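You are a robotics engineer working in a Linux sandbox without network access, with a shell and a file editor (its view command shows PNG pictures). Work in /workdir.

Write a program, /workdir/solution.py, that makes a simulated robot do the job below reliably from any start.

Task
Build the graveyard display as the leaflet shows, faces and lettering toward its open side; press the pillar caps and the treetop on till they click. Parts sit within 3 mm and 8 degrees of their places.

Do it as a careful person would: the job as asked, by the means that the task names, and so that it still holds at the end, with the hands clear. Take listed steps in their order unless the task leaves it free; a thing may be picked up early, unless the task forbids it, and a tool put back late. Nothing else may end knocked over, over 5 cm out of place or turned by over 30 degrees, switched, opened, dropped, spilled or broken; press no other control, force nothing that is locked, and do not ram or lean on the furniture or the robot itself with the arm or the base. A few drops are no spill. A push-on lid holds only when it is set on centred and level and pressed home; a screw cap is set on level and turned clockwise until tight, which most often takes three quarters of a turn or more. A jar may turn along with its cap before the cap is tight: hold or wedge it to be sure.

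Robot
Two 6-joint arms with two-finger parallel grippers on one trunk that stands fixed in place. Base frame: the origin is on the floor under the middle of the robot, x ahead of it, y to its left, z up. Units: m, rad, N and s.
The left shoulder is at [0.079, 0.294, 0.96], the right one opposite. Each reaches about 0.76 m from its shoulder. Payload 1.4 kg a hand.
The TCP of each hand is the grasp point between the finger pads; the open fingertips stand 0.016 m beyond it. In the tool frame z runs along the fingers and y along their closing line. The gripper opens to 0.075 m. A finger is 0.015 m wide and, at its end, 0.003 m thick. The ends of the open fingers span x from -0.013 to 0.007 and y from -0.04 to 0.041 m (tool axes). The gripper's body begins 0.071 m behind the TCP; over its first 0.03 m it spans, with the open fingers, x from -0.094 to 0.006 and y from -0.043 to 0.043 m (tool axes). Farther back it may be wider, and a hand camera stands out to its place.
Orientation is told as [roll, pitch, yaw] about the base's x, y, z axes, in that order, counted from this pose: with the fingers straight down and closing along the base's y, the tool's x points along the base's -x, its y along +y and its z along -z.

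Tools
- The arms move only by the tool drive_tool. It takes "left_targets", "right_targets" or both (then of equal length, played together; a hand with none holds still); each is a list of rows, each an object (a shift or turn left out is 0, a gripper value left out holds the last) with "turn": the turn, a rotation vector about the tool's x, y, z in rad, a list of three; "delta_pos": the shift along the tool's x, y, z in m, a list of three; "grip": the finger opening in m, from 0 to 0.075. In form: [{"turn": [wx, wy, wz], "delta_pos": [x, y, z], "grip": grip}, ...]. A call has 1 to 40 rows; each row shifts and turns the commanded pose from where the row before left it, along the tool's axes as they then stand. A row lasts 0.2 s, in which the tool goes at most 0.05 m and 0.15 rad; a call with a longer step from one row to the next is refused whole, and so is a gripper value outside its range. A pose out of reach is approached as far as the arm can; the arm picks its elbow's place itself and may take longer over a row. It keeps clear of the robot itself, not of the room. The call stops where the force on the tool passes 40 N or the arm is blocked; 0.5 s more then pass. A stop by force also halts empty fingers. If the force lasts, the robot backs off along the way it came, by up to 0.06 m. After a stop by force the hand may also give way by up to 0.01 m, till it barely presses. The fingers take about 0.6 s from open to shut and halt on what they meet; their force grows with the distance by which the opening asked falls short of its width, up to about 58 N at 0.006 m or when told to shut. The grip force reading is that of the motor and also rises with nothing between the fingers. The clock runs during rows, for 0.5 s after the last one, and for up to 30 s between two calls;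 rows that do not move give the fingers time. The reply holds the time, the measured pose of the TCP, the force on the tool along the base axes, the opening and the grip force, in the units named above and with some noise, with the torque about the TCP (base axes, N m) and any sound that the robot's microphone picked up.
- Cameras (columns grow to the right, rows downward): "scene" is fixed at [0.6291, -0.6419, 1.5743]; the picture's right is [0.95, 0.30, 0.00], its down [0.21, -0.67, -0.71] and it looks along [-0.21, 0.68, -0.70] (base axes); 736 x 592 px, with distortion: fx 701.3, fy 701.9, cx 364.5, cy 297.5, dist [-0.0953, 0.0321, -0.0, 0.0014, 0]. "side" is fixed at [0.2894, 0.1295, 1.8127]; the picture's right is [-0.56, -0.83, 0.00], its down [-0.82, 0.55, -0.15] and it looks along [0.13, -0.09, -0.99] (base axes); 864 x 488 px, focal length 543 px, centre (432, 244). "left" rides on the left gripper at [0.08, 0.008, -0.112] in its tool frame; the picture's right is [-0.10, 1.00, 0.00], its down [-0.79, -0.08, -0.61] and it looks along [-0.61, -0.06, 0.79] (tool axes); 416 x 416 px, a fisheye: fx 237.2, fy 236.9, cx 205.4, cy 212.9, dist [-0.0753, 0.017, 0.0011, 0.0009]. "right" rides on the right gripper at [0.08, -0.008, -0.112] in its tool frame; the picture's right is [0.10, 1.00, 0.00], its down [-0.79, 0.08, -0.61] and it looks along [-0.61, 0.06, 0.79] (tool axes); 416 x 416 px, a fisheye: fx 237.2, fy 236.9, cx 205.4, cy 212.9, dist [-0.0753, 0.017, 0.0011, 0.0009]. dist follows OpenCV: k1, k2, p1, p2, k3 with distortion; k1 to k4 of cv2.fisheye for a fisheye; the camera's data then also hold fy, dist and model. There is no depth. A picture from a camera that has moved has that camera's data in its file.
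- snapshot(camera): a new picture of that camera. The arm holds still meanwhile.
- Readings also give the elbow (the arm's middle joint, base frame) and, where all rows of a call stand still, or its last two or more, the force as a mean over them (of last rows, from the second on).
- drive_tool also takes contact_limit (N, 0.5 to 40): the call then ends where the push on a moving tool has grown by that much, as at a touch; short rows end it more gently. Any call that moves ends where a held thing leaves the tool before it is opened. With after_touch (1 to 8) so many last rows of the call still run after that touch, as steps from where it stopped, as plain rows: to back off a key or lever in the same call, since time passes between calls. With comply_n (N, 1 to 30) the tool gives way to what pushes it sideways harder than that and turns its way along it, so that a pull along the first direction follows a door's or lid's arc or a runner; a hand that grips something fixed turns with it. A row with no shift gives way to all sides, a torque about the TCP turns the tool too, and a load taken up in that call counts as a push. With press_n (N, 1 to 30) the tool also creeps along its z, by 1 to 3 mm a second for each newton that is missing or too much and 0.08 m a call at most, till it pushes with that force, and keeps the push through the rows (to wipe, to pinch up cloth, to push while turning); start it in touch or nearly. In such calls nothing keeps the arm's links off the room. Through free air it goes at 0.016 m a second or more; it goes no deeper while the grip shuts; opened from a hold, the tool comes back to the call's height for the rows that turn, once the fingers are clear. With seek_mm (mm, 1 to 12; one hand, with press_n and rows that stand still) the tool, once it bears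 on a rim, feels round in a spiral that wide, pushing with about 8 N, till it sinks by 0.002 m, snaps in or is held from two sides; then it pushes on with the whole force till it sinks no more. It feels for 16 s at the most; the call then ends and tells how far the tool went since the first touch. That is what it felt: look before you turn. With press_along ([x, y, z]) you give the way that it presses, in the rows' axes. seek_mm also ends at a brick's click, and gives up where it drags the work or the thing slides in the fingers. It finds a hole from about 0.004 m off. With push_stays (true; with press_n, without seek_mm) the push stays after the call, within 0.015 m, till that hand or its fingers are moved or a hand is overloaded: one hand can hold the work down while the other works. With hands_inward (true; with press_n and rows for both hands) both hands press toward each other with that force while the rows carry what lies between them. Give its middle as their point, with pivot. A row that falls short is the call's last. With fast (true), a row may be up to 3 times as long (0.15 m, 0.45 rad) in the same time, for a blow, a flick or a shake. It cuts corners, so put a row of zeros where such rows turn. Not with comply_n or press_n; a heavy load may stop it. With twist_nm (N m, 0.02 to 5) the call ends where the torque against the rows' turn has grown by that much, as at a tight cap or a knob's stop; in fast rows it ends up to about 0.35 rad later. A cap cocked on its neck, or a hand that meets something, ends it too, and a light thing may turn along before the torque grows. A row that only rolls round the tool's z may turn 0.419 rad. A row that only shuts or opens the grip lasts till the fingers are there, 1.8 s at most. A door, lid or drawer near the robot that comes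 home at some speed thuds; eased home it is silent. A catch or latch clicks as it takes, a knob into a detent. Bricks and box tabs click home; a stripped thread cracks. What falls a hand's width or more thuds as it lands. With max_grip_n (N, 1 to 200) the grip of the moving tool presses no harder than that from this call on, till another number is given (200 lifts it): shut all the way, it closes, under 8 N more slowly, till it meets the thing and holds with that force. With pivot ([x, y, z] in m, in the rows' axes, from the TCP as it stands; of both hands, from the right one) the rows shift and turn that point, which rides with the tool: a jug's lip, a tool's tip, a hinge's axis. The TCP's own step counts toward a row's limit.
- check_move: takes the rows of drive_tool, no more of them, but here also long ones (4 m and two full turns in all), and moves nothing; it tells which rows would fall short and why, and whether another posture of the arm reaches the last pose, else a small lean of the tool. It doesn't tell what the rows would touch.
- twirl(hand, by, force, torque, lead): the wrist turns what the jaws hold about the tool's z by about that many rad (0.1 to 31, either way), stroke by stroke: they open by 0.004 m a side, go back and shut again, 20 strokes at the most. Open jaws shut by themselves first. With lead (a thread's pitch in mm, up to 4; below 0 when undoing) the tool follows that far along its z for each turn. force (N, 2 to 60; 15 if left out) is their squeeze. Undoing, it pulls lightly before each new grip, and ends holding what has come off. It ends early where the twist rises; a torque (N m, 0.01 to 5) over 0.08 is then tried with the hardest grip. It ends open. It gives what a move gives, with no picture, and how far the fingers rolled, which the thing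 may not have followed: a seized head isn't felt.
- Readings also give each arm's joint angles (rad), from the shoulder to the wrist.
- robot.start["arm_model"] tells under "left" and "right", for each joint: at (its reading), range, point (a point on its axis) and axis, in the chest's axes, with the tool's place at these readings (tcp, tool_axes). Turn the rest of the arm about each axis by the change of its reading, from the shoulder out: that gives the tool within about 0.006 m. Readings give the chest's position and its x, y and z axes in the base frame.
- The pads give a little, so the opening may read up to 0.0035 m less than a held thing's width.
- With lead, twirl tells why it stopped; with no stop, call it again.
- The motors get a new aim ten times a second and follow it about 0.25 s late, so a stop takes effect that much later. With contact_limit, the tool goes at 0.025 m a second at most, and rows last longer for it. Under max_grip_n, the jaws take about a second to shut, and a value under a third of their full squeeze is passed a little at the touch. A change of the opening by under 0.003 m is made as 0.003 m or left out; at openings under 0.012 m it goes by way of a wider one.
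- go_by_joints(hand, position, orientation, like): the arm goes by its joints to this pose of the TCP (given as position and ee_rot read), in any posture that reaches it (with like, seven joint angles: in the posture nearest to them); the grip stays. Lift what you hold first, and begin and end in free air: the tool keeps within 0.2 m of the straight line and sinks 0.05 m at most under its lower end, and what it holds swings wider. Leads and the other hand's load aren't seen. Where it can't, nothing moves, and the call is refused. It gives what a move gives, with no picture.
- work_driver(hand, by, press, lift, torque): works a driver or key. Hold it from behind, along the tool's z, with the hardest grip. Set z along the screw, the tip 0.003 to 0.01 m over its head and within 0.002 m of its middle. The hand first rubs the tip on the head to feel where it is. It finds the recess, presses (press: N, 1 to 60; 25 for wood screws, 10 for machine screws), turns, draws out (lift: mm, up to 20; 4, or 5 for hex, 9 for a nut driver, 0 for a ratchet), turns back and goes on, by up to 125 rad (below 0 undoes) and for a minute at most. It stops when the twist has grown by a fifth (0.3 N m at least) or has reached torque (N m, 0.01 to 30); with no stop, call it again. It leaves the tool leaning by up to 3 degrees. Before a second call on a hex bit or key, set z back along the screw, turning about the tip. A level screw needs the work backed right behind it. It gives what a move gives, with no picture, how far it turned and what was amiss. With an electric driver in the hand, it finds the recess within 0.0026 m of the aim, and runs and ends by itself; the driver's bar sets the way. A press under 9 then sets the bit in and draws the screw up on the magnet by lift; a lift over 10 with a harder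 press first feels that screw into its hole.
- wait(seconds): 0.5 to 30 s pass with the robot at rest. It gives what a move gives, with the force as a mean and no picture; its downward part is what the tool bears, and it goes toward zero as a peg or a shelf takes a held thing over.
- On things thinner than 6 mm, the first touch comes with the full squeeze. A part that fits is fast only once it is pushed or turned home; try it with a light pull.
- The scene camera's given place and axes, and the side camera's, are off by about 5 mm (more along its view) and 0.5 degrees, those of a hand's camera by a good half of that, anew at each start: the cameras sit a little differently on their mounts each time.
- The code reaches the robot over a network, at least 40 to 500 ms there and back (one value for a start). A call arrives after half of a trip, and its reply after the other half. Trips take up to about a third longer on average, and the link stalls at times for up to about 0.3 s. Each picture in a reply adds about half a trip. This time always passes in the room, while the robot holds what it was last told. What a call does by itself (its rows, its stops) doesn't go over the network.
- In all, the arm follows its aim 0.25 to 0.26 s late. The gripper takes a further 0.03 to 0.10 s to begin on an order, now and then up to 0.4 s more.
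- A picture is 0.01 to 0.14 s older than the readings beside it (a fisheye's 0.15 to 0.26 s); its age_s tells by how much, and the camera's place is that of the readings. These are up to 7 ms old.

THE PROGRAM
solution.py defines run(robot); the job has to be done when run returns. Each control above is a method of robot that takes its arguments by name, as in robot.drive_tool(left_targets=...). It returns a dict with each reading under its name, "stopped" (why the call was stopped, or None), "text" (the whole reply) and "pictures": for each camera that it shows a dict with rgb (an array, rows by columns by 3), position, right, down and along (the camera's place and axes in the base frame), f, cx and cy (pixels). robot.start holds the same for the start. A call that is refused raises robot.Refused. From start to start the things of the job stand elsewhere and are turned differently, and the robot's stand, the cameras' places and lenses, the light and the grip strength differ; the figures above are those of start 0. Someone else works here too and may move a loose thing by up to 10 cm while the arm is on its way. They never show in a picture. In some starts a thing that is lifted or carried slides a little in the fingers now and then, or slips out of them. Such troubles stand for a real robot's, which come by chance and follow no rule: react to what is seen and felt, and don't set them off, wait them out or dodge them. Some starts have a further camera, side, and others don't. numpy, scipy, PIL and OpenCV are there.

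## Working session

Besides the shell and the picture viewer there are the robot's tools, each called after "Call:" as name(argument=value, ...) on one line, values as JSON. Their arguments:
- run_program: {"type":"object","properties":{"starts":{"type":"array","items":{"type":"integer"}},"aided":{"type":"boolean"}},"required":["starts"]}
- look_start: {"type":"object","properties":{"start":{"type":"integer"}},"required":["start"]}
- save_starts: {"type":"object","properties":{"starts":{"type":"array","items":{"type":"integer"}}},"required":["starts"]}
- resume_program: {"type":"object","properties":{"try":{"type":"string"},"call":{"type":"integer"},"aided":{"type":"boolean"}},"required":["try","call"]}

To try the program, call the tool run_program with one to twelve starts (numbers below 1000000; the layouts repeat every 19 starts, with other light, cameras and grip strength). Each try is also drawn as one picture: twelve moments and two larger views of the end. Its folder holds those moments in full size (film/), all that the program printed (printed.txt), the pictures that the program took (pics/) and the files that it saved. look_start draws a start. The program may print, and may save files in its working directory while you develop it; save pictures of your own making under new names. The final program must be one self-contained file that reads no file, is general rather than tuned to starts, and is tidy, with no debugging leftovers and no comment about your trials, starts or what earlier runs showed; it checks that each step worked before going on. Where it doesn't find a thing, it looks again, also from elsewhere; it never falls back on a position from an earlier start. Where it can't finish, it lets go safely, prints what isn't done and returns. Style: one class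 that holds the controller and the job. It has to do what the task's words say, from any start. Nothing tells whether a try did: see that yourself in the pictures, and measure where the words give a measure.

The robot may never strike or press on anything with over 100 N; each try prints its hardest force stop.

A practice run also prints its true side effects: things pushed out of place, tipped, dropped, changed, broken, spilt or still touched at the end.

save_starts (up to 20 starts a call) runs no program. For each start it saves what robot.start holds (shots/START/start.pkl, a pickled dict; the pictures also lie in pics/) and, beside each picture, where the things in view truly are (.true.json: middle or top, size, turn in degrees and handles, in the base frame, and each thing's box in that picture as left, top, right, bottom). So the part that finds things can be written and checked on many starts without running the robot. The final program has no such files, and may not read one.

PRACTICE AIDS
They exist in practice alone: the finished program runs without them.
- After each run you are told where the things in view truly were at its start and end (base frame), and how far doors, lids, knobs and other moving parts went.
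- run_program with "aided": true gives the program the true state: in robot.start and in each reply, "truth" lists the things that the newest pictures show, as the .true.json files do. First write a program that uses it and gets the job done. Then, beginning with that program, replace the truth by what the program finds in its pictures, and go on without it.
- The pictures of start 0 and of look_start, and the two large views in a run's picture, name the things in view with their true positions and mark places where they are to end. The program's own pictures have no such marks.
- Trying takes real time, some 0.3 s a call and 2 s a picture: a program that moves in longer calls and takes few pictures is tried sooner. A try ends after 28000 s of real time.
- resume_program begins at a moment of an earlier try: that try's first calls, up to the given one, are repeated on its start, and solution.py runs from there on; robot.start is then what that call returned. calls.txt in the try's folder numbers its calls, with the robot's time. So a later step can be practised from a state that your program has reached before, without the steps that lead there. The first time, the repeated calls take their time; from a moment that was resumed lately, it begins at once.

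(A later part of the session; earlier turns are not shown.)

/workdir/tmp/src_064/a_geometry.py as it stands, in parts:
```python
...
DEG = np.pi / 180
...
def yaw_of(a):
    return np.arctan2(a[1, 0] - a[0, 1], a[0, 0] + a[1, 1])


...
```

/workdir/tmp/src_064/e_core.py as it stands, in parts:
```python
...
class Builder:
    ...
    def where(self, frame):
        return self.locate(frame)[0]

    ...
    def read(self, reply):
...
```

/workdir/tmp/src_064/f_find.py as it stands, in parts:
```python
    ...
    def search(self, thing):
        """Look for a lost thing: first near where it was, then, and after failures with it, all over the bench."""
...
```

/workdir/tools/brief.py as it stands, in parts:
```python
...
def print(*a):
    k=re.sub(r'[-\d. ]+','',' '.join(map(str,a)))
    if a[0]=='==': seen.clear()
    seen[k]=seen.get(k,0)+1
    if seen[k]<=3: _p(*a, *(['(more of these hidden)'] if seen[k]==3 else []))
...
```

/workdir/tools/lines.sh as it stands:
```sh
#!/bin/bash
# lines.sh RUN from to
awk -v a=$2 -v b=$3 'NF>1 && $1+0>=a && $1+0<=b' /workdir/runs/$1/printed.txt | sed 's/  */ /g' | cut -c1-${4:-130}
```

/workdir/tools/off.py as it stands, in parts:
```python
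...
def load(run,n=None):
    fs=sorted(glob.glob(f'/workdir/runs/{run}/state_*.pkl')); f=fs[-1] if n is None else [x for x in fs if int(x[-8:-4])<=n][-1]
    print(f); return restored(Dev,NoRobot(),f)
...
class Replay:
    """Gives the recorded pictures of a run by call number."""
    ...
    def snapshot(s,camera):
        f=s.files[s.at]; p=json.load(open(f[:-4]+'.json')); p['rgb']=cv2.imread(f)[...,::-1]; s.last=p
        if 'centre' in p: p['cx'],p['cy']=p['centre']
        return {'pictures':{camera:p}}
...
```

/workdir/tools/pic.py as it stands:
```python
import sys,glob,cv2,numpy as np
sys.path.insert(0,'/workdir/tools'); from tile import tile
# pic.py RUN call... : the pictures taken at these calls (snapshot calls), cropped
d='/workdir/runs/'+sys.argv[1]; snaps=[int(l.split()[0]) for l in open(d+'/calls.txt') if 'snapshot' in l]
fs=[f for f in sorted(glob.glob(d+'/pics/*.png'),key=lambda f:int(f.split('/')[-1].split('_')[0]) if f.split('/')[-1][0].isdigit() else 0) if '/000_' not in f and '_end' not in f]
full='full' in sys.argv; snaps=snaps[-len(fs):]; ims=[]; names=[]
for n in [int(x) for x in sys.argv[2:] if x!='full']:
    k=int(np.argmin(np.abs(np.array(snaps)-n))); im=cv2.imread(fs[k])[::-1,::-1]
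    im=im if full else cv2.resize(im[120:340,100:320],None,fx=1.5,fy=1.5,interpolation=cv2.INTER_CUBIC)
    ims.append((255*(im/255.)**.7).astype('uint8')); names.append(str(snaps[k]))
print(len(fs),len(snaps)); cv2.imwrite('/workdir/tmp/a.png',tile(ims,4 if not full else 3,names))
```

View /workdir/tmp/a.png

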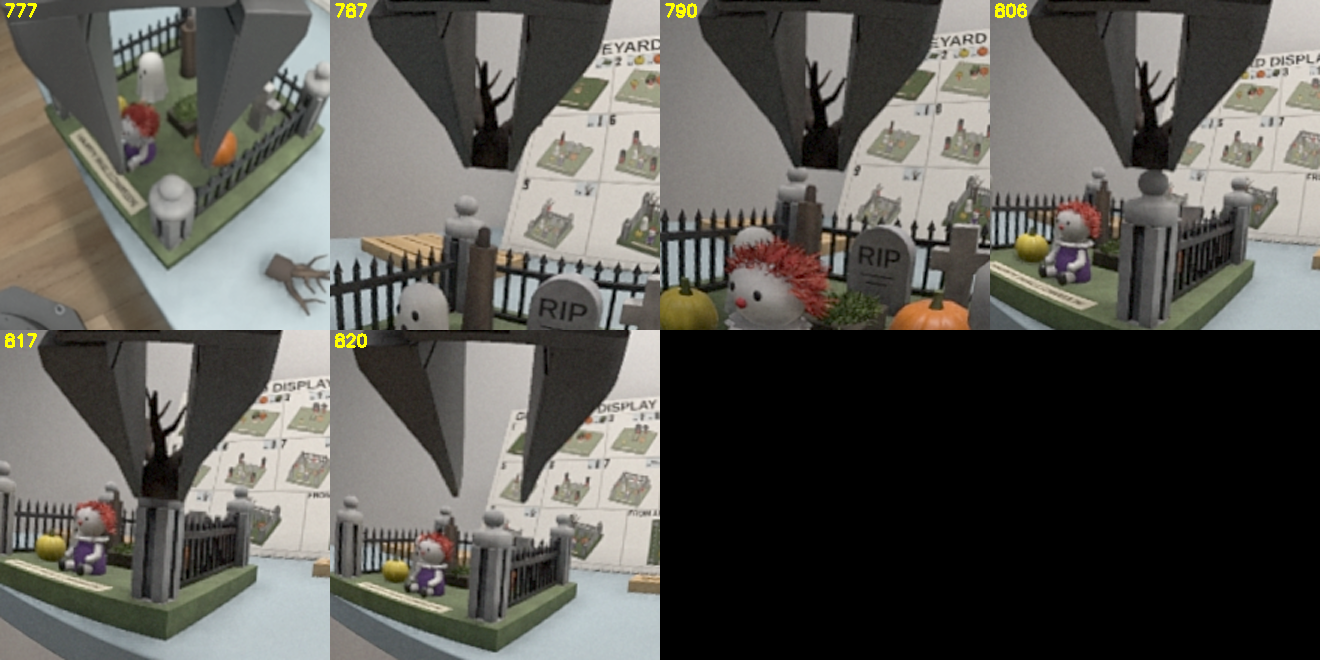

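```bash
cd /workdir && cat tools/off.py; ls runs/064_start237/state_* | tail -8; grep -n -E '^(78[5-9]|79[0-9]|80[0-9])\b' runs/064_start237/calls.txt | cut -c1-200
```

```text
# offline: exec(open('tools/off.py').read()); s=load('034_start1')
import os,glob,sys
os.environ['OPENBLAS_NUM_THREADS']='1'
exec(compile(''.join(open(f).read() for f in sorted(glob.glob('/workdir/src/[a-y]_*.py'))+['/workdir/tools/dev.py']),'/workdir/tmp/all.py','exec'))
open('/workdir/tmp/all.py','w').write(''.join(open(f).read() for f in sorted(glob.glob('/workdir/src/[a-y]_*.py'))+['/workdir/tools/dev.py']))
class NoRobot:
    start={}
    class Refused(Exception): pass
def load(run,n=None):
    fs=sorted(glob.glob(f'/workdir/runs/{run}/state_*.pkl')); f=fs[-1] if n is None else [x for x in fs if int(x[-8:-4])<=n][-1]
    print(f); return restored(Dev,NoRobot(),f)
import json
class Replay:
    """Gives the recorded pictures of a run by call number."""
    start={}
    class Refused(Exception): pass
    def __init__(s,run):
        d='/workdir/runs/'+run; snaps=[int(l.split()[0]) for l in open(d+'/calls.txt') if 'snapshot' in l]
        fs=[f for f in sorted(glob.glob(d+'/pics/*.png'),key=lambda f:int(f.split('/')[-1].split('_')[0]) if f.split('/')[-1][0].isdigit() else 0) if '/000_' not in f and '_end' not in f]
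        s.files=dict(zip(snaps[-len(fs):],fs)); s.at=0
    def snapshot(s,camera):
        f=s.files[s.at]; p=json.load(open(f[:-4]+'.json')); p['rgb']=cv2.imread(f)[...,::-1]; s.last=p
        if 'centre' in p: p['cx'],p['cy']=p['centre']
        return {'pictures':{camera:p}}
def shot(s,R,arm,n):
    s.robot.r=R; R.at=n; s.robot.n=n-1; return s.snapshot(arm)
def shot2(s,R,n):
    R.at=n; name='left' if 'left' in R.files[n] else 'right'; arm=s.arms[name=='right']; p=R.snapshot(name)['pictures'][name]
    arm.position=(inverse(arm_root(arm.side)) @ given_pose(p) @ inverse(CAMERA_MOUNTS[arm.side]))[:3,3]; arm.gap=.075; arm.way=np.zeros(6); s.wander(arm,.3); return shot(s,R,arm,n)
def true_of(st,word):
    T=json.load(open(glob.glob(f'/workdir/shots/{st}/pics/*scene.true.json')[0])); T=T['things'] if isinstance(T,dict) else T
    return [t for t in T if word in t['name']]
runs/064_start237/state_0867.pkl
runs/064_start237/state_0879.pkl
runs/064_start237/state_0880.pkl
runs/064_start237/state_0896.pkl
runs/064_start237/state_0916.pkl
runs/064_start237/state_0938.pkl
runs/064_start237/state_0959.pkl
runs/064_start237/state_0960.pkl
785:785 1601.0 s snapshot
786:786 1607.9 s drive_tool
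787:787 1608.0 s snapshot
788:788 1610.7 s drive_tool
789:789 1613.5 s drive_tool
790:790 1613.6 s snapshot
791:791 1617.0 s drive_tool
792:792 1619.4 s drive_tool
793:793 1620.6 s drive_tool
794:794 1623.0 s drive_tool
795:795 1624.2 s drive_tool
796:796 1626.7 s drive_tool
797:797 1627.9 s drive_tool
798:798 1630.3 s drive_tool
799:799 1631.9 s drive_tool
800:800 1633.1 s drive_tool
801:801 1635.5 s drive_tool
802:802 1637.1 s drive_tool
803:803 1638.2 s drive_tool
804:804 1639.4 s drive_tool
805:805 1642.2 s drive_tool
806:806 1642.3 s snapshot
807:807 1645.2 s drive_tool
808:808 1647.6 s drive_tool
809:809 1648.6 s drive_tool
```

View /workdir/runs/064_start237/film.png

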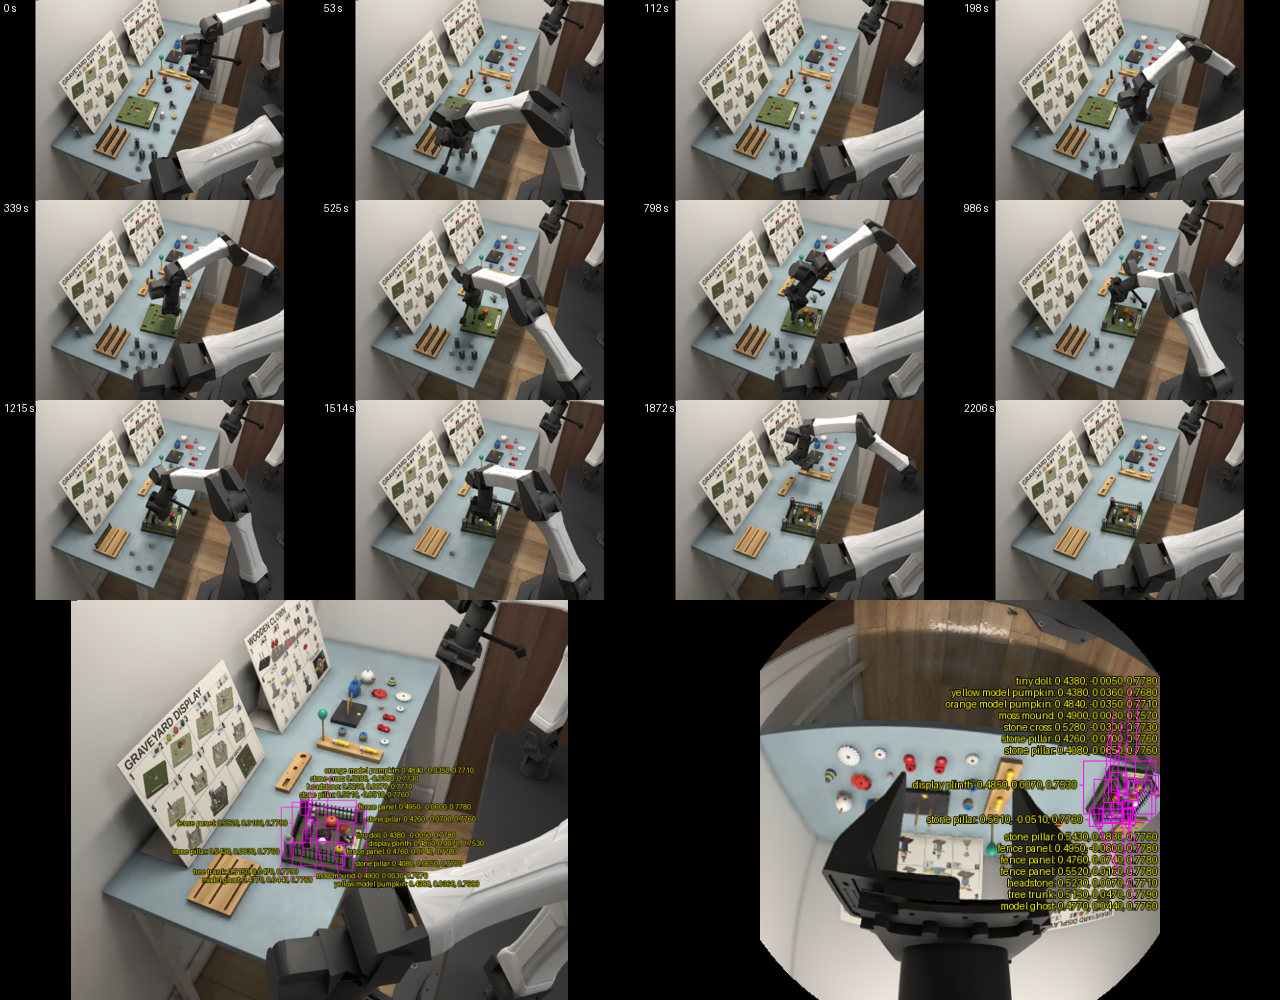

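```bash
cd /workdir && cat > tmp/t250.py <<'E'
exec(open('/workdir/tools/off.py').read())
for n in (760,777,821,831,960):
    s=load('064_start237',n); p=s.where(s.plinth); print(n,(p[:3,3]*1e3).round(1),round(yaw_of(p)/DEG,1))
s=load('064_start237',777); R=Replay('064_start237')
for n in (785,787,790,806,817,820):
    R.at=n; p=R.snapshot('right')['pictures']['right']; print(n,np.round(np.array(p['position'])*1e3),np.round(p['along'],2))
pl=s.where(s.plinth)
for nm in ('front right cap','front left cap','trunk','doll'):
    print(nm,(s.where(s.seated[nm])[:3,3]*1e3).round())
E
python tmp/t250.py; ls runs/064_start237/pics | grep -E '^0?(1[0-9][0-9])' | tail -5
```

```text
/workdir/runs/064_start237/state_0752.pkl
760 [483.5   1.7 740. ] -82.5
/workdir/runs/064_start237/state_0777.pkl
777 [483.6   1.7 740. ] -82.6
/workdir/runs/064_start237/state_0820.pkl
821 [ 373.7 -128.4  740. ] -82.3
/workdir/runs/064_start237/state_0830.pkl
831 [483.9   2.4 740. ] -82.7
/workdir/runs/064_start237/state_0960.pkl
960 [483.7   1.6 740. ] -82.7
/workdir/runs/064_start237/state_0777.pkl
785 [ 424. -131.  936.] [ 0.36 -0.06 -0.93]
787 [395. -43. 840.] [0.8  0.59 0.13]
790 [380. -63. 822.] [0.79 0.6  0.13]
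806 [ 306. -153.  822.] [0.8  0.58 0.14]
817 [ 287. -168.  801.] [0.81 0.57 0.15]
820 [ 256. -190.  823.] [0.8  0.57 0.15]
front right cap [425. -75. 802.]
front left cap [407.  60. 802.]
trunk [513.  42. 743.]
doll [439. -10. 756.]
191_right.png
195_right.json
195_right.png
197_right.json
197_right.png
```

```bash
cd /workdir && cat > tmp/t251.py <<'E'
import re,glob,numpy as np,collections
D=collections.defaultdict(list)
for d in sorted(glob.glob('/workdir/runs/0[456]*_start*')):
    if int(d.split('/')[-1][:3]) not in (45,47,54,58,64): continue
    kind=None; last=None
    for l in open(d+'/printed.txt'):
        w=l.split()
        if len(w)<2: continue
        if w[1]=='PLAN': last=None
        if w[1]=='down':
            m=re.search(r'\[(.*?)\].*F ([\d.]+)',l); last=([float(x) for x in m.group(1).split()],float(m.group(2)),d.split('/')[-1],w[0])
        if w[1]=='PLACED' and last and w[-1] in('True','False'):
            name=l.split('PLACED')[1].split('[')[0].strip().split()[-1]; z=[float(x) for x in re.search(r'\[(.*?)\]',l).group(1).split()][2]
            D[name].append((last[0][2],last[1],z,w[-1],last[2],last[3])); last=None
for k,v in D.items():
    z=np.array([x[0] for x in v]); print(k,len(v),np.percentile(z,[0,5,25,50,75,95,100]).round(1),'F',np.percentile([x[1] for x in v],[5,50,95]).round(1))
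    s=sorted(v); print('   low',s[:3]); print('   high',s[-4:])
E
python tmp/t251.py
```

```text
Traceback (most recent call last):
  File "/workdir/tmp/t251.py", line 11, in <module>
    m=re.search(r'\[(.*?)\].*F ([\d.]+)',l); last=([float(x) for x in m.group(1).split()],float(m.group(2)),d.split('/')[-1],w[0])
                                                                      ^^^^^^^
AttributeError: 'NoneType' object has no attribute 'group'
```

```bash
cd /workdir && sed -i "s/m=re.search(r'\\\\\[(.\*?)\\\\\].\*F (\[\\\\d.\]+)',l); last=(\[float(x) for x in m.group(1).split()\],float(m.group(2)),/m=re.search(r'\\\\[(.*?)\\\\]',l); last=([float(x) for x in m.group(1).split()],0,/" tmp/t251.py && python tmp/t251.py
```

```text
pumpkin 100 [-1.8 -1.  -0.5 -0.2  0.1  0.5  1. ] F [0. 0. 0.]
   low [(-1.8, 0, -0.0, 'True', '054_start207', '89'), (-1.2, 0, 0.0, 'True', '058_start219', '105'), (-1.2, 0, -0.0, 'True', '064_start237', '157')]
   high [(0.8, 0, 0.1, 'True', '054_start209', '107'), (0.9, 0, 0.0, 'True', '054_start206', '141'), (0.9, 0, 0.1, 'True', '064_start243', '133'), (1.0, 0, 0.0, 'True', '064_start238', '113')]
mound 50 [-0.9 -0.7 -0.1  0.2  0.4  0.7  3.1] F [0. 0. 0.]
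   low [(-0.9, 0, -0.0, 'True', '064_start230', '102'), (-0.8, 0, 0.0, 'True', '054_start207', '133'), (-0.7, 0, 0.0, 'True', '045_start97', '115')]
   high [(0.7, 0, 0.1, 'True', '047_start123', '164'), (0.7, 0, 0.5, 'True', '054_start202', '99'), (0.8, 0, -0.1, 'True', '047_start99', '145'), (3.1, 0, 0.0, 'True', '064_start241', '143')]
cross 49 [-1.1 -0.7 -0.3  0.   0.3  0.7  4.6] F [0. 0. 0.]
   low [(-1.1, 0, 0.1, 'True', '045_start108', '143'), (-0.7, 0, 0.2, 'True', '064_start238', '330'), (-0.7, 0, 0.3, 'True', '054_start201', '179')]
   high [(0.6, 0, 0.2, 'True', '047_start99', '165'), (0.8, 0, 0.1, 'True', '045_start101', '174'), (1.5, 0, 0.2, 'True', '064_start243', '179'), (4.6, 0, 0.0, 'False', '064_start292', '341')]
headstone 48 [-1.9 -0.9 -0.4  0.2  0.6  1.3  2.3] F [0. 0. 0.]
   low [(-1.9, 0, 0.0, 'True', '045_start97', '185'), (-1.0, 0, -0.0, 'True', '064_start273', '345'), (-0.9, 0, -0.1, 'True', '047_start121', '342')]
   high [(1.2, 0, 0.2, 'True', '047_start127', '159'), (1.3, 0, -0.0, 'True', '058_start214', '313'), (1.6, 0, -0.0, 'True', '064_start241', '190'), (2.3, 0, -0.1, 'True', '045_start100', '218')]
doll 50 [-1.5 -0.7 -0.2 -0.   0.2  0.6  1.4] F [0. 0. 0.]
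   low [(-1.5, 0, -0.0, 'True', '058_start214', '831'), (-0.8, 0, 0.1, 'True', '045_start106', '231'), (-0.7, 0, -0.0, 'True', '045_start102', '628')]
   high [(0.5, 0, 0.1, 'True', '058_start219', '239'), (0.6, 0, 0.1, 'True', '045_start98', '189'), (0.9, 0, 0.1, 'True', '045_start112', '235'), (1.4, 0, 0.1, 'True', '047_start105', '248')]
ghost 48 [-2.6 -1.2 -0.5 -0.3  0.1  0.6  1.4] F [0. 0. 0.]
   low [(-2.6, 0, 0.0, 'True', '047_start99', '244'), (-2.4, 0, -0.0, 'True', '058_start211', '240'), (-1.2, 0, 0.0, 'True', '045_start98', '212')]
   high [(0.5, 0, 0.1, 'True', '058_start214', '368'), (0.6, 0, 0.0, 'True', '045_start100', '319'), (0.7, 0, 0.1, 'True', '047_start127', '206'), (1.4, 0, 0.1, 'True', '064_start243', '326')]
trunk 44 [-0.9 -0.7 -0.4 -0.   0.2  0.9  1.3] F [0. 0. 0.]
   low [(-0.9, 0, -0.0, 'True', '064_start273', '470'), (-0.8, 0, 0.1, 'True', '054_start209', '282'), (-0.7, 0, 0.0, 'True', '054_start208', '269')]
   high [(0.9, 0, -0.0, 'True', '047_start105', '291'), (0.9, 0, 0.6, 'True', '064_start237', '434'), (1.3, 0, 0.1, 'True', '054_start201', '309'), (1.3, 0, 0.3, 'True', '064_start238', '468')]
pillar 176 [-1.3 -1.  -0.7 -0.4 -0.1  0.4  2.2] F [0. 0. 0.]
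   low [(-1.3, 0, -0.1, 'True', '047_start127', '283'), (-1.2, 0, 0.0, 'True', '045_start97', '308'), (-1.2, 0, 0.0, 'True', '045_start98', '290')]
   high [(0.7, 0, 0.1, 'True', '064_start238', '580'), (1.6, 0, -0.1, 'True', '047_start127', '306'), (1.8, 0, 0.2, 'True', '064_start238', '531'), (2.2, 0, -0.1, 'True', '064_start243', '511')]
fence 127 [-2.6 -1.5 -0.4  0.3  1.   2.8  7.3] F [0. 0. 0.]
   low [(-2.6, 0, -0.0, 'True', '064_start254', '711'), (-2.0, 0, -0.1, 'True', '045_start100', '525'), (-1.9, 0, -0.1, 'True', '045_start106', '447')]
   high [(3.7, 0, -0.0, 'True', '047_start140', '628'), (4.5, 0, -0.1, 'True', '054_start205', '459'), (6.6, 0, -0.1, 'True', '045_start101', '605'), (7.3, 0, 0.1, 'True', '064_start292', '650')]
treetop 39 [-3.2  0.5  1.6  2.4  3.   3.8  5. ] F [0. 0. 0.]
   low [(-3.2, 0, 3.0, 'False', '064_start237', '817'), (0.2, 0, 2.9, 'True', '054_start207', '781'), (0.5, 0, 3.4, 'True', '058_start212', '583')]
   high [(3.6, 0, 3.1, 'True', '047_start105', '631'), (3.7, 0, 2.7, 'True', '047_start113', '566'), (4.8, 0, 3.5, 'True', '045_start100', '749'), (5.0, 0, 1.8, 'True', '058_start214', '942')]
1 7 [-0.4 -0.4 -0.4  0.2  3.   4.5  5. ] F [0. 0. 0.]
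   low [(-0.4, 0, 0.0, 'False', '064_start254', '673'), (-0.4, 0, 0.0, 'True', '064_start273', '663'), (-0.4, 0, 0.0, 'True', '064_start292', '689')]
   high [(0.2, 0, 0.0, 'True', '054_start208', '685'), (2.6, 0, 0.0, 'False', '054_start207', '553'), (3.3, 0, 0.0, 'True', '054_start208', '539'), (5.0, 0, 0.0, 'True', '058_start213', '570')]
```

```bash
cd /workdir && tools/lines.sh 064_start292 625 656 150; python tools/pic.py 064_start292 650 653 ; cat tmp/held.py | head -40
```

```text
625 pull 5.30 4.80 28.10 [0.4 -0.3 3.5 -0.2 0.2 -0.1]
626 pull 6.00 4.60 27.80 [0.3 -0.4 3.4 -0.2 0.2 -0.1]
627 pull 6.70 4.60 26.90 [0.2 -0.6 3.5 -0.2 0.2 -0.1]
628 ! stopped in row 5 (right hand): the arm was blocked; the commanded pose is now the measured one ['stopped in row 5 (right hand): the arm was bloc
628 pull 7.40 4.40 23.90 [-1.3 -2.6 3.4 -0.8 0.6 -0.1]
629 ! stopped in row 5 (right hand): the arm was blocked; the commanded pose is now the measured one ['stopped in row 5 (right hand): the arm was bloc
629 pull 8.10 4.20 20.20 [-1.9 -3.3 3.2 -0.8 0.4 -0.1]
630 pull 8.80 3.50 15.00 [29.6 31.0 62.0 8.0 -8.3 0.3]
633 swing 0 0 0.00
633 fence q0.16 s0.5 b1.00 held [5.6 0.0 51.5]
635 plinth q0.23 s2.2 b0.51 
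635 swing 0 0 0.00
635 fence q0.28 s0.5 b1.00 held [5.3 0.1 51.8]
635 pillar q0.13 s0.6 b0.24 
635 pillar q0.30 s1.4 b0.47 
637 hover [0.1 -1.4 10.3] aside [0.0 0.0] F -0.1
638 plinth q0.23 s1.7 b0.49 
638 swing 0 0 0.00
638 fence q0.22 s0.9 b1.00 held [5.1 0.1 51.8]
638 pillar q0.15 s0.8 b0.23 
638 pillar q0.48 s3.2 b0.10 
640 hover [-3.2 -0.4 -0.4] aside [0.0 0.0] F 0.3
643 hover [0.1 -0.2 -1.8] aside [0.0 0.0] F -0.7
644 try [0.5 -0.1 -5.5] aside [0.0 0.0] F 0.1
648 swing 0 0 0.00
648 fence q0.22 s1.6 b1.00 held [5.3 0.1 51.7]
650 swing 0 0 0.00
650 fence q0.23 s1.5 b1.00 held [5.3 0.1 51.7]
650 down [-0.5 -0.2 7.3] aside [0.0 0.0] F 4.0
653 plinth q0.25 s2.9 b0.51 
653 fence q0.24 s2.2 b0.40 
653 PLACED left fence [1.6 -0.6 0.1 -1.2 2.4 -1.3] True
653 PLAN t1430 cpu109 right fence [519.7 169.3] left cost 6.2 to slot 1 tilts 10 10 w4 z39 lean False
655 lag [-3.5 -4.2 4.8 -4.7 3.4 -5.9] s44
656 fence q0.52 s2.1 b0.56 
227 227
exec(open('/workdir/tools/off.py').read())
def shot3(s,R,n,gap=.003):
    R.at=n; name='left' if 'left' in R.files[n] else 'right'; arm=s.arms[name=='right']; p=R.snapshot(name)['pictures'][name]
    arm.position=(inverse(arm_root(arm.side)) @ given_pose(p) @ inverse(CAMERA_MOUNTS[arm.side]))[:3,3]; arm.gap=gap; arm.way=np.zeros(6); s.wander(arm,.5); return shot(s,R,arm,n)
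def hold(s,R,n,tilt,x=0):
    v=shot3(s,R,n); arm=v.arm; t=min(s.all('fence'),key=lambda t:norm(s.where(t)[:3,3]-s.where(arm)[:3,3]))
    held=pose((x,0,.039),hand_turn(0,tilt*DEG))@pose(-PAD_SPOTS[0])
    s.reset(t,arm,inverse(held),(1.5,.25,2.5,.7,4,.7),PAD_SPOTS[0]); arm.held=t; arm.pinch=PAD_SPOTS[0]; return arm,t
def tell(s,arm,t):
    p=t.place; print('   -> in-plane %.1f'%(np.arctan2(-p[0,2],-p[2,2])/DEG), 'pinch in fence', f1(apply(inverse(p),arm.pinch)*1e3), 'sd',f1(np.sqrt(np.diag(s.covariance[t.slot,t.slot]))/UNITS))
```

View /workdir/tmp/a.png

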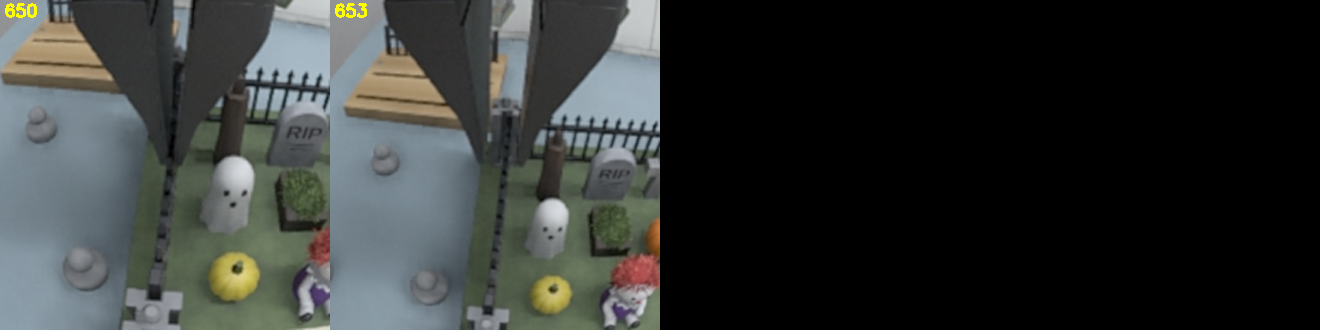

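```bash
cd /workdir && awk '$1+0>655' runs/064_start292/printed.txt | grep -E 'opinion fence|PLACED left fence|PLAN' | sed 's/  */ /g' | cut -c1-120 | tail -42
```

```text
660 PLAN t1450 cpu110 right fence [527.0 168.0] left cost 6.4 to slot 1 tilts 10 10 w4 z39 lean False
672 PLAN t1476 cpu112 right fence [519.8 169.4] left cost 6.3 to slot 1 tilts 20 20 w4 z39 lean False
692 PLAN t1516 cpu119 right fence [465.9 115.5] right cost 3.5 to right fence tilts 25 20 w4 z39 lean True
707 PLAN t1549 cpu121 right fence [469.2 117.1] right cost 1.0 to right fence tilts 23 24 w4 z46 lean False
766 opinion fence q0.34 s4.0 b0.80 [0.8 nan nan -2.6 -0.9 0.7]
766 opinion fence q0.60 s2.9 b0.77 [-2.0 -1.8 nan -1.4 2.5 -1.9]
768 opinion fence q0.32 s3.0 b0.69 [1.4 -0.5 nan -6.9 0.8 -0.5]
768 opinion fence q0.23 s3.5 b0.79 [1.3 -1.3 4.5 0.7 -3.1 -0.2]
768 opinion fence q0.58 s5.0 b0.29 [-4.2 -1.8 nan 5.0 4.5 -0.6]
770 opinion fence q0.39 s2.9 b0.82 [-0.5 -1.5 0.5 -6.1 2.0 1.3]
770 opinion fence q0.31 s2.5 b0.77 [1.1 -1.5 2.4 -1.1 2.4 1.5]
770 opinion fence q0.55 s4.9 b0.65 [nan 0.1 -2.4 -1.0 10.5 -0.4]
773 opinion fence q0.48 s2.8 b0.33 [-0.2 2.7 nan -0.8 2.6 -0.8]
773 opinion fence q0.34 s2.4 b0.28 [-0.1 nan nan -4.9 -0.8 1.0]
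773 opinion fence q0.49 s1.9 b0.62 [-1.5 0.3 -0.6 0.4 3.1 0.8]
773 PLACED left fence [2.4 -1.9 2.5 -2.3 4.1 -0.6] True 4 4
773 PLAN t1695 cpu148 back left cap [333.7 98.3] left cost 2.9 to back left cap tilts 0 0 w23 z7 lean False
796 PLAN t1745 cpu154 back right cap [326.9 12.7] right cost 5.9 to back right cap tilts 26 26 w23 z7 lean False
820 PLAN t1802 cpu156 front left cap [390.4 -36.3] right cost 1.2 to front left cap tilts 0 0 w23 z7 lean False
843 PLAN t1849 cpu159 front right cap [413.4 75.3] right cost 1.8 to front right cap tilts 0 0 w23 z7 lean False
869 PLAN t1898 cpu167 treetop [713.7 -220.9] right cost 15.4 to [346.5 87.3] tilts 51 51 w17 z6 lean False
885 PLAN t1940 cpu173 treetop [345.6 87.4] left cost 8.0 to treetop tilts 28 60 w17 z6 lean False
928 opinion fence q0.34 s1.7 b0.81 [1.5 0.3 -0.3 -2.1 -0.8 -0.2]
928 opinion fence q0.32 s4.6 b0.75 [1.4 1.0 2.7 5.5 -8.6 0.7]
928 opinion fence q0.27 s2.7 b0.77 [2.0 -0.8 nan -1.8 -4.0 0.4]
930 opinion fence q0.16 s3.6 b0.78 [-2.0 0.4 2.5 6.3 3.0 -1.0]
930 opinion fence q0.64 s3.1 b0.72 [-1.1 0.3 -1.3 -0.1 7.1 1.7]
932 opinion fence q0.43 s1.9 b0.61 [-0.6 nan nan 2.3 2.9 -3.2]
932 opinion fence q0.60 s4.0 b0.68 [-3.2 -1.9 1.3 -3.4 2.8 -3.6]
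934 opinion fence q0.48 s1.5 b0.51 [1.0 -0.1 nan 0.1 -1.8 -0.7]
934 opinion fence q0.47 s2.9 b0.49 [-1.4 -0.4 nan -5.2 -1.3 3.6]
934 opinion fence q0.44 s1.0 b0.52 [0.6 0.6 nan -1.3 -0.9 0.7]
934 PLACED left fence [1.8 -1.7 4.9 -2.2 0.5 -0.6] False 4 4
```

```bash
cd /workdir && sed -n 95,283p src/c_vision.py
```

```text
    for body in bodies:
        shape, place = body.shape, body.place
        if pixel_box(lens, apply(place, shape.frame), 3, box):
            for part in shape.solids:
                own = pixel_box(lens, apply(place, part.outline), 1.5, box)
                if not own:
                    continue
                enter, leave = pierce(part, place, lens.rays[:, samples, own[1]:own[3], own[0]:own[2]])
                face = (enter & 255) + (first + part.first)
                for hole in part.holes:
                    cut = pixel_box(lens, apply(place, hole.outline), 1.5, own)
                    if cut:
                        start, end = pierce(hole, place, lens.rays[:, samples, cut[1]:cut[3], cut[0]:cut[2]])
                        area = np.s_[:, cut[1] - own[1]:cut[3] - own[1], cut[0] - own[0]:cut[2] - own[0]]
                        through = (start >= enter[area]) & (end < enter[area])
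                        np.copyto(enter[area], end, where=through)
                        np.copyto(face[area], (end & 255) + (first + hole.first), where=through)
                area = np.s_[:, own[1] - box[1]:own[3] - box[1], own[0] - box[0]:own[2] - box[0]]
                seen = (enter > leave) & (enter > nearest[area])
                np.copyto(nearest[area], enter, where=seen)
                np.copyto(faces[area], face, where=seen)
        first += len(shape.normals)
    return nearest.view(np.float32), faces


def blurred(image, sigma):
    return cv2.GaussianBlur(image, (0, 0), sigma, borderType=cv2.BORDER_REPLICATE)


def as_filmed(image, sigma):
    """The image as a camera with this blur gives it; cameras blur hue more than brightness."""
    hue = blurred(image, np.hypot(sigma, HUE_BLUR))
    return hue + (blurred(image @ LUMA, sigma) - hue @ LUMA)[..., None]


def smoothed(image, sigma):
    size = 2 * int(1.2 * sigma) + 1
    for _ in range(2):
        image = cv2.blur(image, (size, size), borderType=cv2.BORDER_REPLICATE)
    return image


def make_palette(bodies, view):
    """Starting colours of all faces: paint, lit from above, in the camera's cast."""
    up = view.pose[2, :3]
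    owner = np.concatenate([[0]] + [np.full(len(b.shape.normals), i + 1) for i, b in enumerate(bodies)])
    paint = np.concatenate([[0]] + [b.shape.paints for b in bodies])
    rise = np.concatenate([[1.0]] + [b.shape.normals @ (b.place[:3, :3].T @ up) for b in bodies])
    return Record(owner=owner, group=owner * len(PAINTS) + paint, count=len(bodies) + 1,
                  base=(paint_colours(view.table)[paint] * (0.76 + 0.24 * rise[:, None])).astype(np.float32),
                  shade=np.zeros(len(owner)), tint=np.zeros(((len(bodies) + 1) * len(PAINTS), 3)), light=None)


def imitate(image, usable, faces, palette, sigma, reach, rounds, freedom=1.0):
    """Paint the drawn faces so that they look like the image. Returns the painting and pixel weights.

    Faces get their own brightness, paints their own tint, every body a smooth field of light, and
    the background a smooth field of colour."""
    count, (height, width) = palette.count, faces.shape[1:]
    owners = palette.owner[faces]
    present = np.flatnonzero(np.bincount(owners.ravel(), minlength=count))
    cover = {k: (owners == k).mean(0, dtype=np.float32) for k in present}
    spread = {k: blurred(cover[k], sigma) for k in present}
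    lookup = owners * (height * width) + np.arange(height * width).reshape(height, width)
    scale = 3.0 + 0.05 * blurred(image, 2.0).sum(-1) / 3
    fresh = palette.light is None
    if fresh:
        palette.light = np.ones((count, height, width), np.float32)
        pure = (spread[0] ** 6 if 0 in spread else 0) * usable + np.float32(1e-6)
        wide = smoothed(image * pure[..., None], 3 * reach) / smoothed(pure, 3 * reach)[..., None]
        palette.ground = ((smoothed(image * pure[..., None], reach) + 0.02 * wide)
                          / (smoothed(pure, reach) + 0.02)[..., None])
    for step in range(rounds + 1):
        colours = palette.base * np.exp(palette.shade[:, None] + palette.tint[palette.group]).astype(np.float32)
        colours[0] = 0
        light = palette.light.ravel()[lookup]
        painting = (colours.take(faces, 0) * light[..., None]).mean(0)
        if 0 in cover:
            painting += cover[0][..., None] * palette.ground
        painting = as_filmed(painting, sigma)
        error = image - painting
        stressed = cv2.transform(error, STRESS_HUE)
        misfit = np.einsum("ijk,ijk->ij", stressed, stressed) / (3 * scale * scale)
        weight = usable / (1 + misfit / (40.0 if fresh and step < 2 else 6.0))
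        if step == rounds:
            return Record(painting=painting, error=stressed, weight=weight / (scale * scale), misfit=misfit,
                          spread=spread)
        bright = painting.sum(-1) + 12
        ratio = np.clip(error.sum(-1) / bright, -0.7, 1.0)
        if 0 in cover:
            share = weight * spread[0] ** 2
            palette.ground += (smoothed(error * share[..., None], reach)
                               / (smoothed(share, reach) + 0.02)[..., None])
        for k in present[present > 0]:
            share = weight * spread[k] ** 2
            if fresh and step == 0:
                change = np.sum(share * ratio * bright) / (np.sum(share * bright) + 1)
            else:
                change = 0.6 * smoothed(share * ratio, reach) / (smoothed(share, reach) + 0.05)
            palette.light[k] *= 1 + change
        if fresh and step == 0:
            continue
        seen, group = faces[0].ravel(), palette.group[faces[0]].ravel()
        share = (weight * bright / bright.mean()).ravel()
        stiff = 3.0 / freedom
        palette.shade += 0.6 * ((np.bincount(seen, share * ratio.ravel(), len(colours)) - stiff * palette.shade)
                                / (np.bincount(seen, share, len(colours)) + stiff))
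        hue = ((error - ratio[..., None] * painting) * (3 / bright[..., None])).reshape(-1, 3)
        total = np.bincount(group, share, len(palette.tint))
        stiff = (5.0 + 0.15 * total) / freedom
        for c in range(3):
            palette.tint[:, c] += ((np.bincount(group, share * hue[:, c], len(total)) - stiff * palette.tint[:, c])
                                   / (total + stiff))


def pose_equations(lens, box, nearness, faces, palette, copy, index, origin):
    """Normal equations for the nudge of one body that makes the painting more like the image."""
    kernel = np.ones((5, 5), np.uint8)
    own = palette.owner[faces] == index + 1
    mine = cv2.dilate(np.where(own, nearness, 0).max(0), kernel)
    others = cv2.dilate(np.where(own, 0, nearness).max(0), kernel)
    painting = cv2.transform(copy.painting, STRESS_HUE)
    slope_u = cv2.Sobel(painting, cv2.CV_32F, 1, 0, ksize=1, scale=0.5, borderType=cv2.BORDER_REPLICATE)
    slope_v = cv2.Sobel(painting, cv2.CV_32F, 0, 1, ksize=1, scale=0.5, borderType=cv2.BORDER_REPLICATE)
    sharp = np.einsum("ijk,ijk->ij", slope_u, slope_u) + np.einsum("ijk,ijk->ij", slope_v, slope_v)
    rows, columns = np.nonzero((mine > 0) & (mine >= others) & (sharp * copy.weight > 0.05))
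    at = (rows + box[1], columns + box[0])
    near = mine[rows, columns, None]
    arm = lens.centre_rays[at] / near - origin
    pull = -(slope_u[rows, columns, :, None] * lens.du[at][:, None]
             + slope_v[rows, columns, :, None] * lens.dv[at][:, None]) * near[..., None]
    jacobian = np.concatenate([pull, np.cross(arm[:, None], pull)], -1).reshape(-1, 6)
    weighted = jacobian * np.repeat(copy.weight[rows, columns], 3)[:, None]
    return weighted.T @ jacobian, weighted.T @ copy.error[rows, columns].ravel()


def match(view, bodies, box, levels):
    """Nudge the bodies that have a prior (mean pose and information) until their drawing fits the view.

    levels lists the extra blur of each round, in pixels. Each such body gets its evidence."""
    lens = view.lens
    area = np.s_[box[1]:box[3], box[0]:box[2]]
    sharp = view.image[area]
    usable = view.usable[area].astype(np.float32)
    palette = make_palette(bodies, view)
    for extra in levels:
        image = blurred(sharp, extra) if extra else sharp
        nearness, faces = draw(lens, bodies, box, fine=extra < 1.2)
        copy = imitate(image, usable, faces, palette, np.hypot(lens.blur, extra), 3.0 + 3 * extra,
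                       3 if palette.light is None else 1, freedom=1 / (1 + extra * extra))
        for index, body in enumerate(bodies):
            if body.prior is None:
                continue
            normal, pull = pose_equations(lens, box, nearness, faces, palette, copy, index, body.place[:3, 3])
            trust = 0.05 / (1 + extra)
            keep = np.linalg.inv(np.eye(6) + 0.7 * trust * normal @ body.roughness(body.place))
            information = 0.35 * trust * (keep @ normal + normal @ keep.T)
            body.evidence = Record(place=body.place, information=information, pull=trust * keep @ pull)
            mean, firmness = body.prior
            step = np.linalg.solve(information + firmness, body.evidence.pull + firmness @ difference(mean, body.place))
            limit = (1.5 + 1.5 * extra) * norm(body.place[:3, 3]) / lens.fx
            moved = norm(np.cross(step[:3], body.place[:3, 3])) / norm(body.place[:3, 3])
            body.place = nudged(body.place, step * min(1.0, limit / (moved + 0.5 * body.shape.radius * norm(step[3:]) + 1e-9)))
    copy.faces, copy.palette, copy.box = faces, palette, box
    return copy


def model_spread(thing, place):
    """Covariance of the error that a thing's imperfect model leaves in its fitted pose."""
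    middle = apply(place, thing.shape.middle)
    rough, radius = thing.kind.rough, thing.shape.radius
    spread = np.diag([(0.8 * rough) ** 2] * 3 + [(2 * rough / radius) ** 2] * 3)
    spread[:3, :3] += np.outer(middle, middle) * (3 * rough / radius) ** 2
    if thing.kind.turns == ROUND:
        spread[3:, 3:] += np.outer(place[:3, 2], place[:3, 2]) * 100
    if thing.kind.name == "fence":
        near_post = min(apply(place, [(-0.06, 0, 0.022), (0.06, 0, 0.022)]), key=norm)
        edge_on = np.exp(-(place[:3, 1] @ middle / norm(middle) / 0.3) ** 2)
        swing = lever(middle - near_post)[:, 3:] @ place[:3, 1] * 0.3 * edge_on
        spread += np.outer(swing, swing)
    back = lever(place[:3, 3] - middle)
    return back @ spread @ back.T


def sighting(origin, frame, place, information, pull=np.zeros(6)):
    """Evidence on a frame's pose as seen from origin, taken at a pose near the true one."""
    return Record(origin=origin, frame=frame, place=place, information=information, pull=pull)
```

```bash
cd /workdir && python tools/pic.py 064_start292 766 768 770 773 928 930 932 934
```

```text
227 227
```

View /workdir/tmp/a.png

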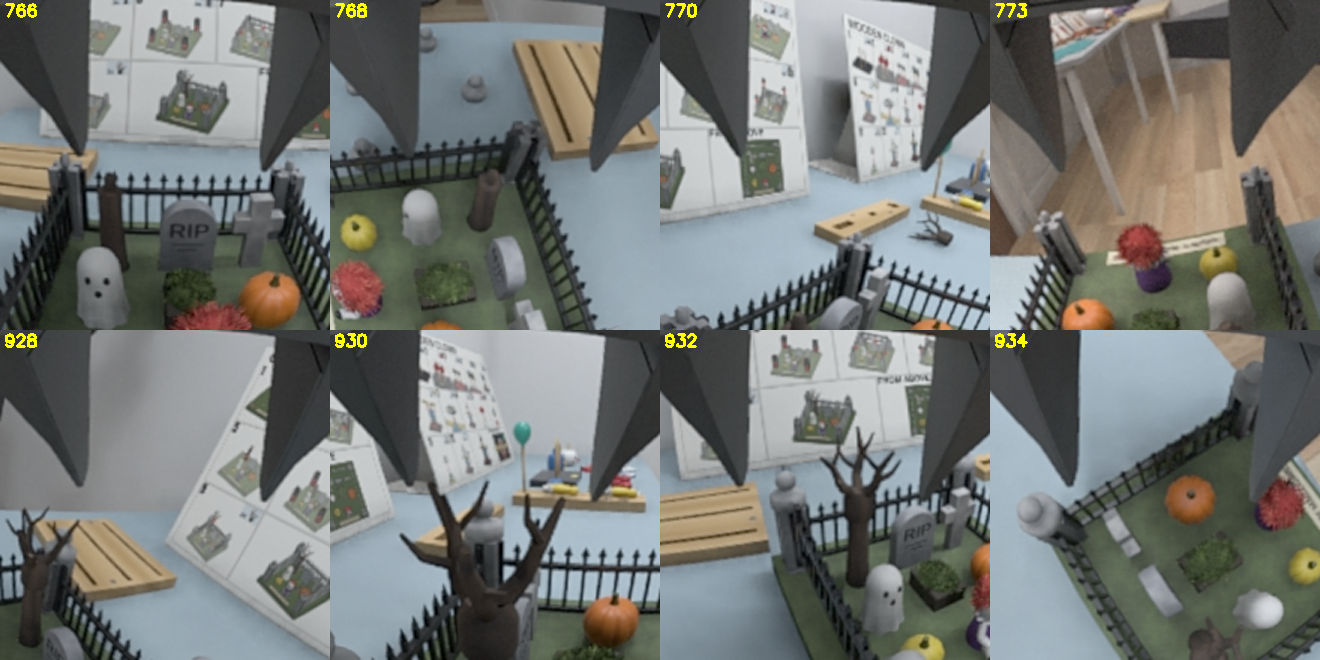

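```bash
cd /workdir && python tools/brief.py 064_start238 0; tools/lines.sh 064_start238 236 275 150
```

```text
== 064_start238
160 PLAN t379 cross [641.4 -155.1] right cost 1.4 to cross tilts 30 30 w28 z42 lean False
   168 TROUBLE the fingers did not get the cross 
176 PLAN t416 cross [643.5 -156.2] right cost 1.0 to cross tilts 40 38 w29 z40 lean False
   247 TROUBLE the cross does not go in 
254 PLAN t545 cross [556.6 -205.6] right cost 7.1 to cross tilts 54 20 w12 z53 lean False (more of these hidden)
   256 TROUBLE there is no room for the hand 
   259 GAP cap [434.6 -121.2 740.0] -232/296 
257 PLAN t552 cross [580.9 -185.7] right cost 50.5 to [560.6 -205.3] tilts 15 50 w28 z42 lean True
   259 TROUBLE there is no room for the hand 
   260 ! stopped in row 3 (right hand): the force on the tool passed its limit at 40 N (the readings are from after the stop); the commanded pose is now  
445 PLAN t962 trunk [640.3 -208.9] right cost 1.4 to trunk tilts 40 40 w14 z54 lean False
   450 TROUBLE the fingers do not get to the trunk 
613 PLAN t1292 left fence [647.4 243.5] left cost 3.9 to left fence tilts 21 10 w4 z39 lean True
   629 ! stopped in row 5 (left hand): the held thing left the tool; the commanded pose is now the measured one ['stopped in row 5 (left hand): the held  
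   633 TROUBLE the fence has slipped out of the fingers 
642 PLAN t1357 left fence [685.5 242.5] left cost 7.7 to left fence tilts 32 20 w4 z39 lean True
   659 TROUBLE the fence has slipped out of the fingers 
685 PLAN t1444 left fence [703.8 239.9] left cost 0.8 to left fence tilts 32 16 w4 z41 lean False
   706 TROUBLE there is no room for the hand  (more of these hidden)
715 PLAN t1516 right fence [655.5 246.1] left cost 4.6 to right fence tilts 35 30 w4 z39 lean True
   717 TROUBLE the fence is not where it was 
728 PLAN t1549 right fence [654.8 245.5] left cost 5.1 to right fence tilts 27 20 w4 z39 lean True
   730 TROUBLE the fence is not where it was 
   744 TROUBLE the fence is not where it was  (more of these hidden)
776 PLAN t1694 right fence [654.0 244.2] left cost 5.9 to right fence tilts 37 30 w4 z39 lean True (more of these hidden)
892 PLAN t2049 right fence [540.9 246.7] left cost 17.9 to [648.6 286.8] tilts 30 30 w44 z22 lean False
   898 TROUBLE the fingers do not get to the fence 
900 PLAN t2071 right fence [541.4 247.8] left cost 21.5 to [648.6 286.8] tilts 39 40 w44 z22 lean False
   908 TROUBLE the fingers do not get to the fence 
929 PLAN t2146 right fence [540.0 246.7] left cost 18.8 to [648.6 286.7] tilts 40 40 w44 z22 lean False (more of these hidden)
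   941 ! stopped in row 7 (left hand): the held thing left the tool; the commanded pose is now the measured one ['stopped in row 7 (left hand): the held  
   942 TROUBLE the fence has slipped out of the fingers  (more of these hidden)
   The graveyard display is built. 
   1197 END t 2735.4 cpu 234 real 2423 mem 248 plans 45
237 hover [-4.6 -1.2 1.6] aside [-4.8 -0.8] F 0.3
238 try [-3.8 -0.8 0.1] aside [-4.8 -0.8] F 4.6
241 hover [0.6 -2.6 1.3] aside [0.8 -2.8] F -0.5
242 try [3.3 -1.0 -1.0] aside [0.8 -2.8] F 2.6
245 hover [-3.9 1.7 1.2] aside [-4.5 1.8] F -0.7
246 try [-3.0 2.3 -0.2] aside [-4.5 1.8] F 3.8
247 TROUBLE the cross does not go in
248 PLAN t536 cpu38 aside cross [515.5 -2.6] right cost 3.4 to [560.6 -205.3] tilts 37 38 w29 z39 lean False
250 cross q0.16 s2.5 b1.00 held [29.3 -0.3 36.9]
254 cross q0.40 s2.5 b0.23 
254 PLAN t545 cpu39 cross [556.6 -205.6] right cost 7.1 to cross tilts 54 20 w12 z53 lean False
256 cross q0.46 s3.5 b0.57 
256 TROUBLE there is no room for the hand
257 PLAN t552 cpu41 cross [580.9 -185.7] right cost 50.5 to [560.6 -205.3] tilts 15 50 w28 z42 lean True
258 lag [-6.3 -0.0 12.8 -4.7 26.3 4.6] s73
259 cross q0.17 s3.3 b0.68 
259 GAP cap [434.6 -121.2 740.0] -232/296
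259 TROUBLE there is no room for the hand
260 ! stopped in row 3 (right hand): the force on the tool passed its limit at 40 N (the readings are from after the stop); the commanded pose is now 
263 plinth q0.16 s17.0 b0.80 
263 rack q0.35 s2.6 b0.26 
263 stand q0.11 s2.0 b0.72 
265 plinth q0.07 s3.7 b0.80 
265 stand q0.14 s5.8 b0.58 
267 plinth q0.15 s3.2 b0.76 
267 stand q0.14 s5.2 b0.66 
269 plinth q0.14 s2.3 b0.78 
269 stand q0.14 s3.2 b0.48 
271 plinth q0.08 s4.1 b0.82 
271 rack q0.34 s3.0 b0.19 
271 stand q0.14 s4.1 b0.41 
271 FOUND cross [555.2 -203.7 744.0] up [0.0 1.0 0.0] yaw 69 [2895.9 4491.5 3648.1] 
271 FOUND cap [435.9 -120.4 740.0] up [0.0 0.0 1.0] yaw 22 [1885.8 2167.5 2080.6] 
271 PLAN t599 cpu51 cross [555.2 -203.7] right cost 22.7 to [494.3 -121.9] tilts 44 44 w28 z42 lean False
273 cross q0.11 s1.4 b0.70 
275 landed [-1.7 -1.1 1.2 -0.2 0.1 -0.6] [-1.7 -0.4 0.1]
```

```bash
cd /workdir && tools/lines.sh 064_start238 160 200 150; python tools/pic.py 064_start238 162 178 183 185 188 250 254 256
```

```text
160 plinth q0.07 s2.1 b0.79 
160 mound q0.13 s0.4 b0.38 
160 PLACED mound [0.0 -0.0 0.0 -0.3 -0.1 0.1] True
160 PLAN t379 cpu35 cross [641.4 -155.1] right cost 1.4 to cross tilts 30 30 w28 z42 lean False
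163 cross q0.08 s1.7 b0.68 
165 landed [-0.4 -0.5 1.1 -0.0 -0.3 -0.0] [-5.7 -1.2 -0.2]
166 grip 0.0 of 28.0, 40.7 N
168 TROUBLE the fingers did not get the cross
169 PLAN t403 cpu35 cross [641.3 -160.6] right cost 2.1 to cross tilts 47 50 w28 z41 lean False
171 cross q0.10 s4.1 b0.31 
173 landed [-0.2 1.1 0.7 0.0 -0.1 0.2] [-1.6 -0.3 0.7]
174 grip 27.8 of 28.0, 54.7 N
176 cross q0.14 s4.6 b1.00 held [31.6 0.0 37.4]
176 PLAN t416 cpu36 cross [643.5 -156.2] right cost 1.0 to cross tilts 40 38 w29 z40 lean False
178 plinth q0.09 s1.4 b0.77 
178 cross q0.18 s1.5 b1.00 held [29.2 -0.7 38.9]
180 hover [-1.7 -0.2 7.2] aside [0.0 0.0] F 0.15
181 plinth q0.09 s2.1 b0.74 
181 cross q0.17 s0.9 b1.00 held [29.2 -0.6 38.0]
183 hover [0.7 -1.2 1.0] aside [0.0 0.0] F 0.2
184 try [2.1 -0.4 -1.1] aside [0.0 0.0] F 2.4
187 hover [-0.6 0.3 0.3] aside [-0.2 0.0] F -0.7
188 try [-0.2 0.4 -0.8] aside [-0.2 0.0] F 4.0
191 hover [0.7 -0.1 0.7] aside [0.5 0.0] F 0.0
192 try [0.7 0.5 -0.7] aside [0.5 0.0] F 3.6
195 hover [-1.4 -0.1 0.5] aside [-1.2 -0.2] F 0.4
196 try [-0.5 0.4 -0.5] aside [-1.2 -0.2] F 1.8
199 hover [-2.1 -0.2 0.4] aside [-1.5 -0.5] F -1.1
200 try [0.7 1.7 -0.0] aside [-1.5 -0.5] F 2.2
307 307
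```

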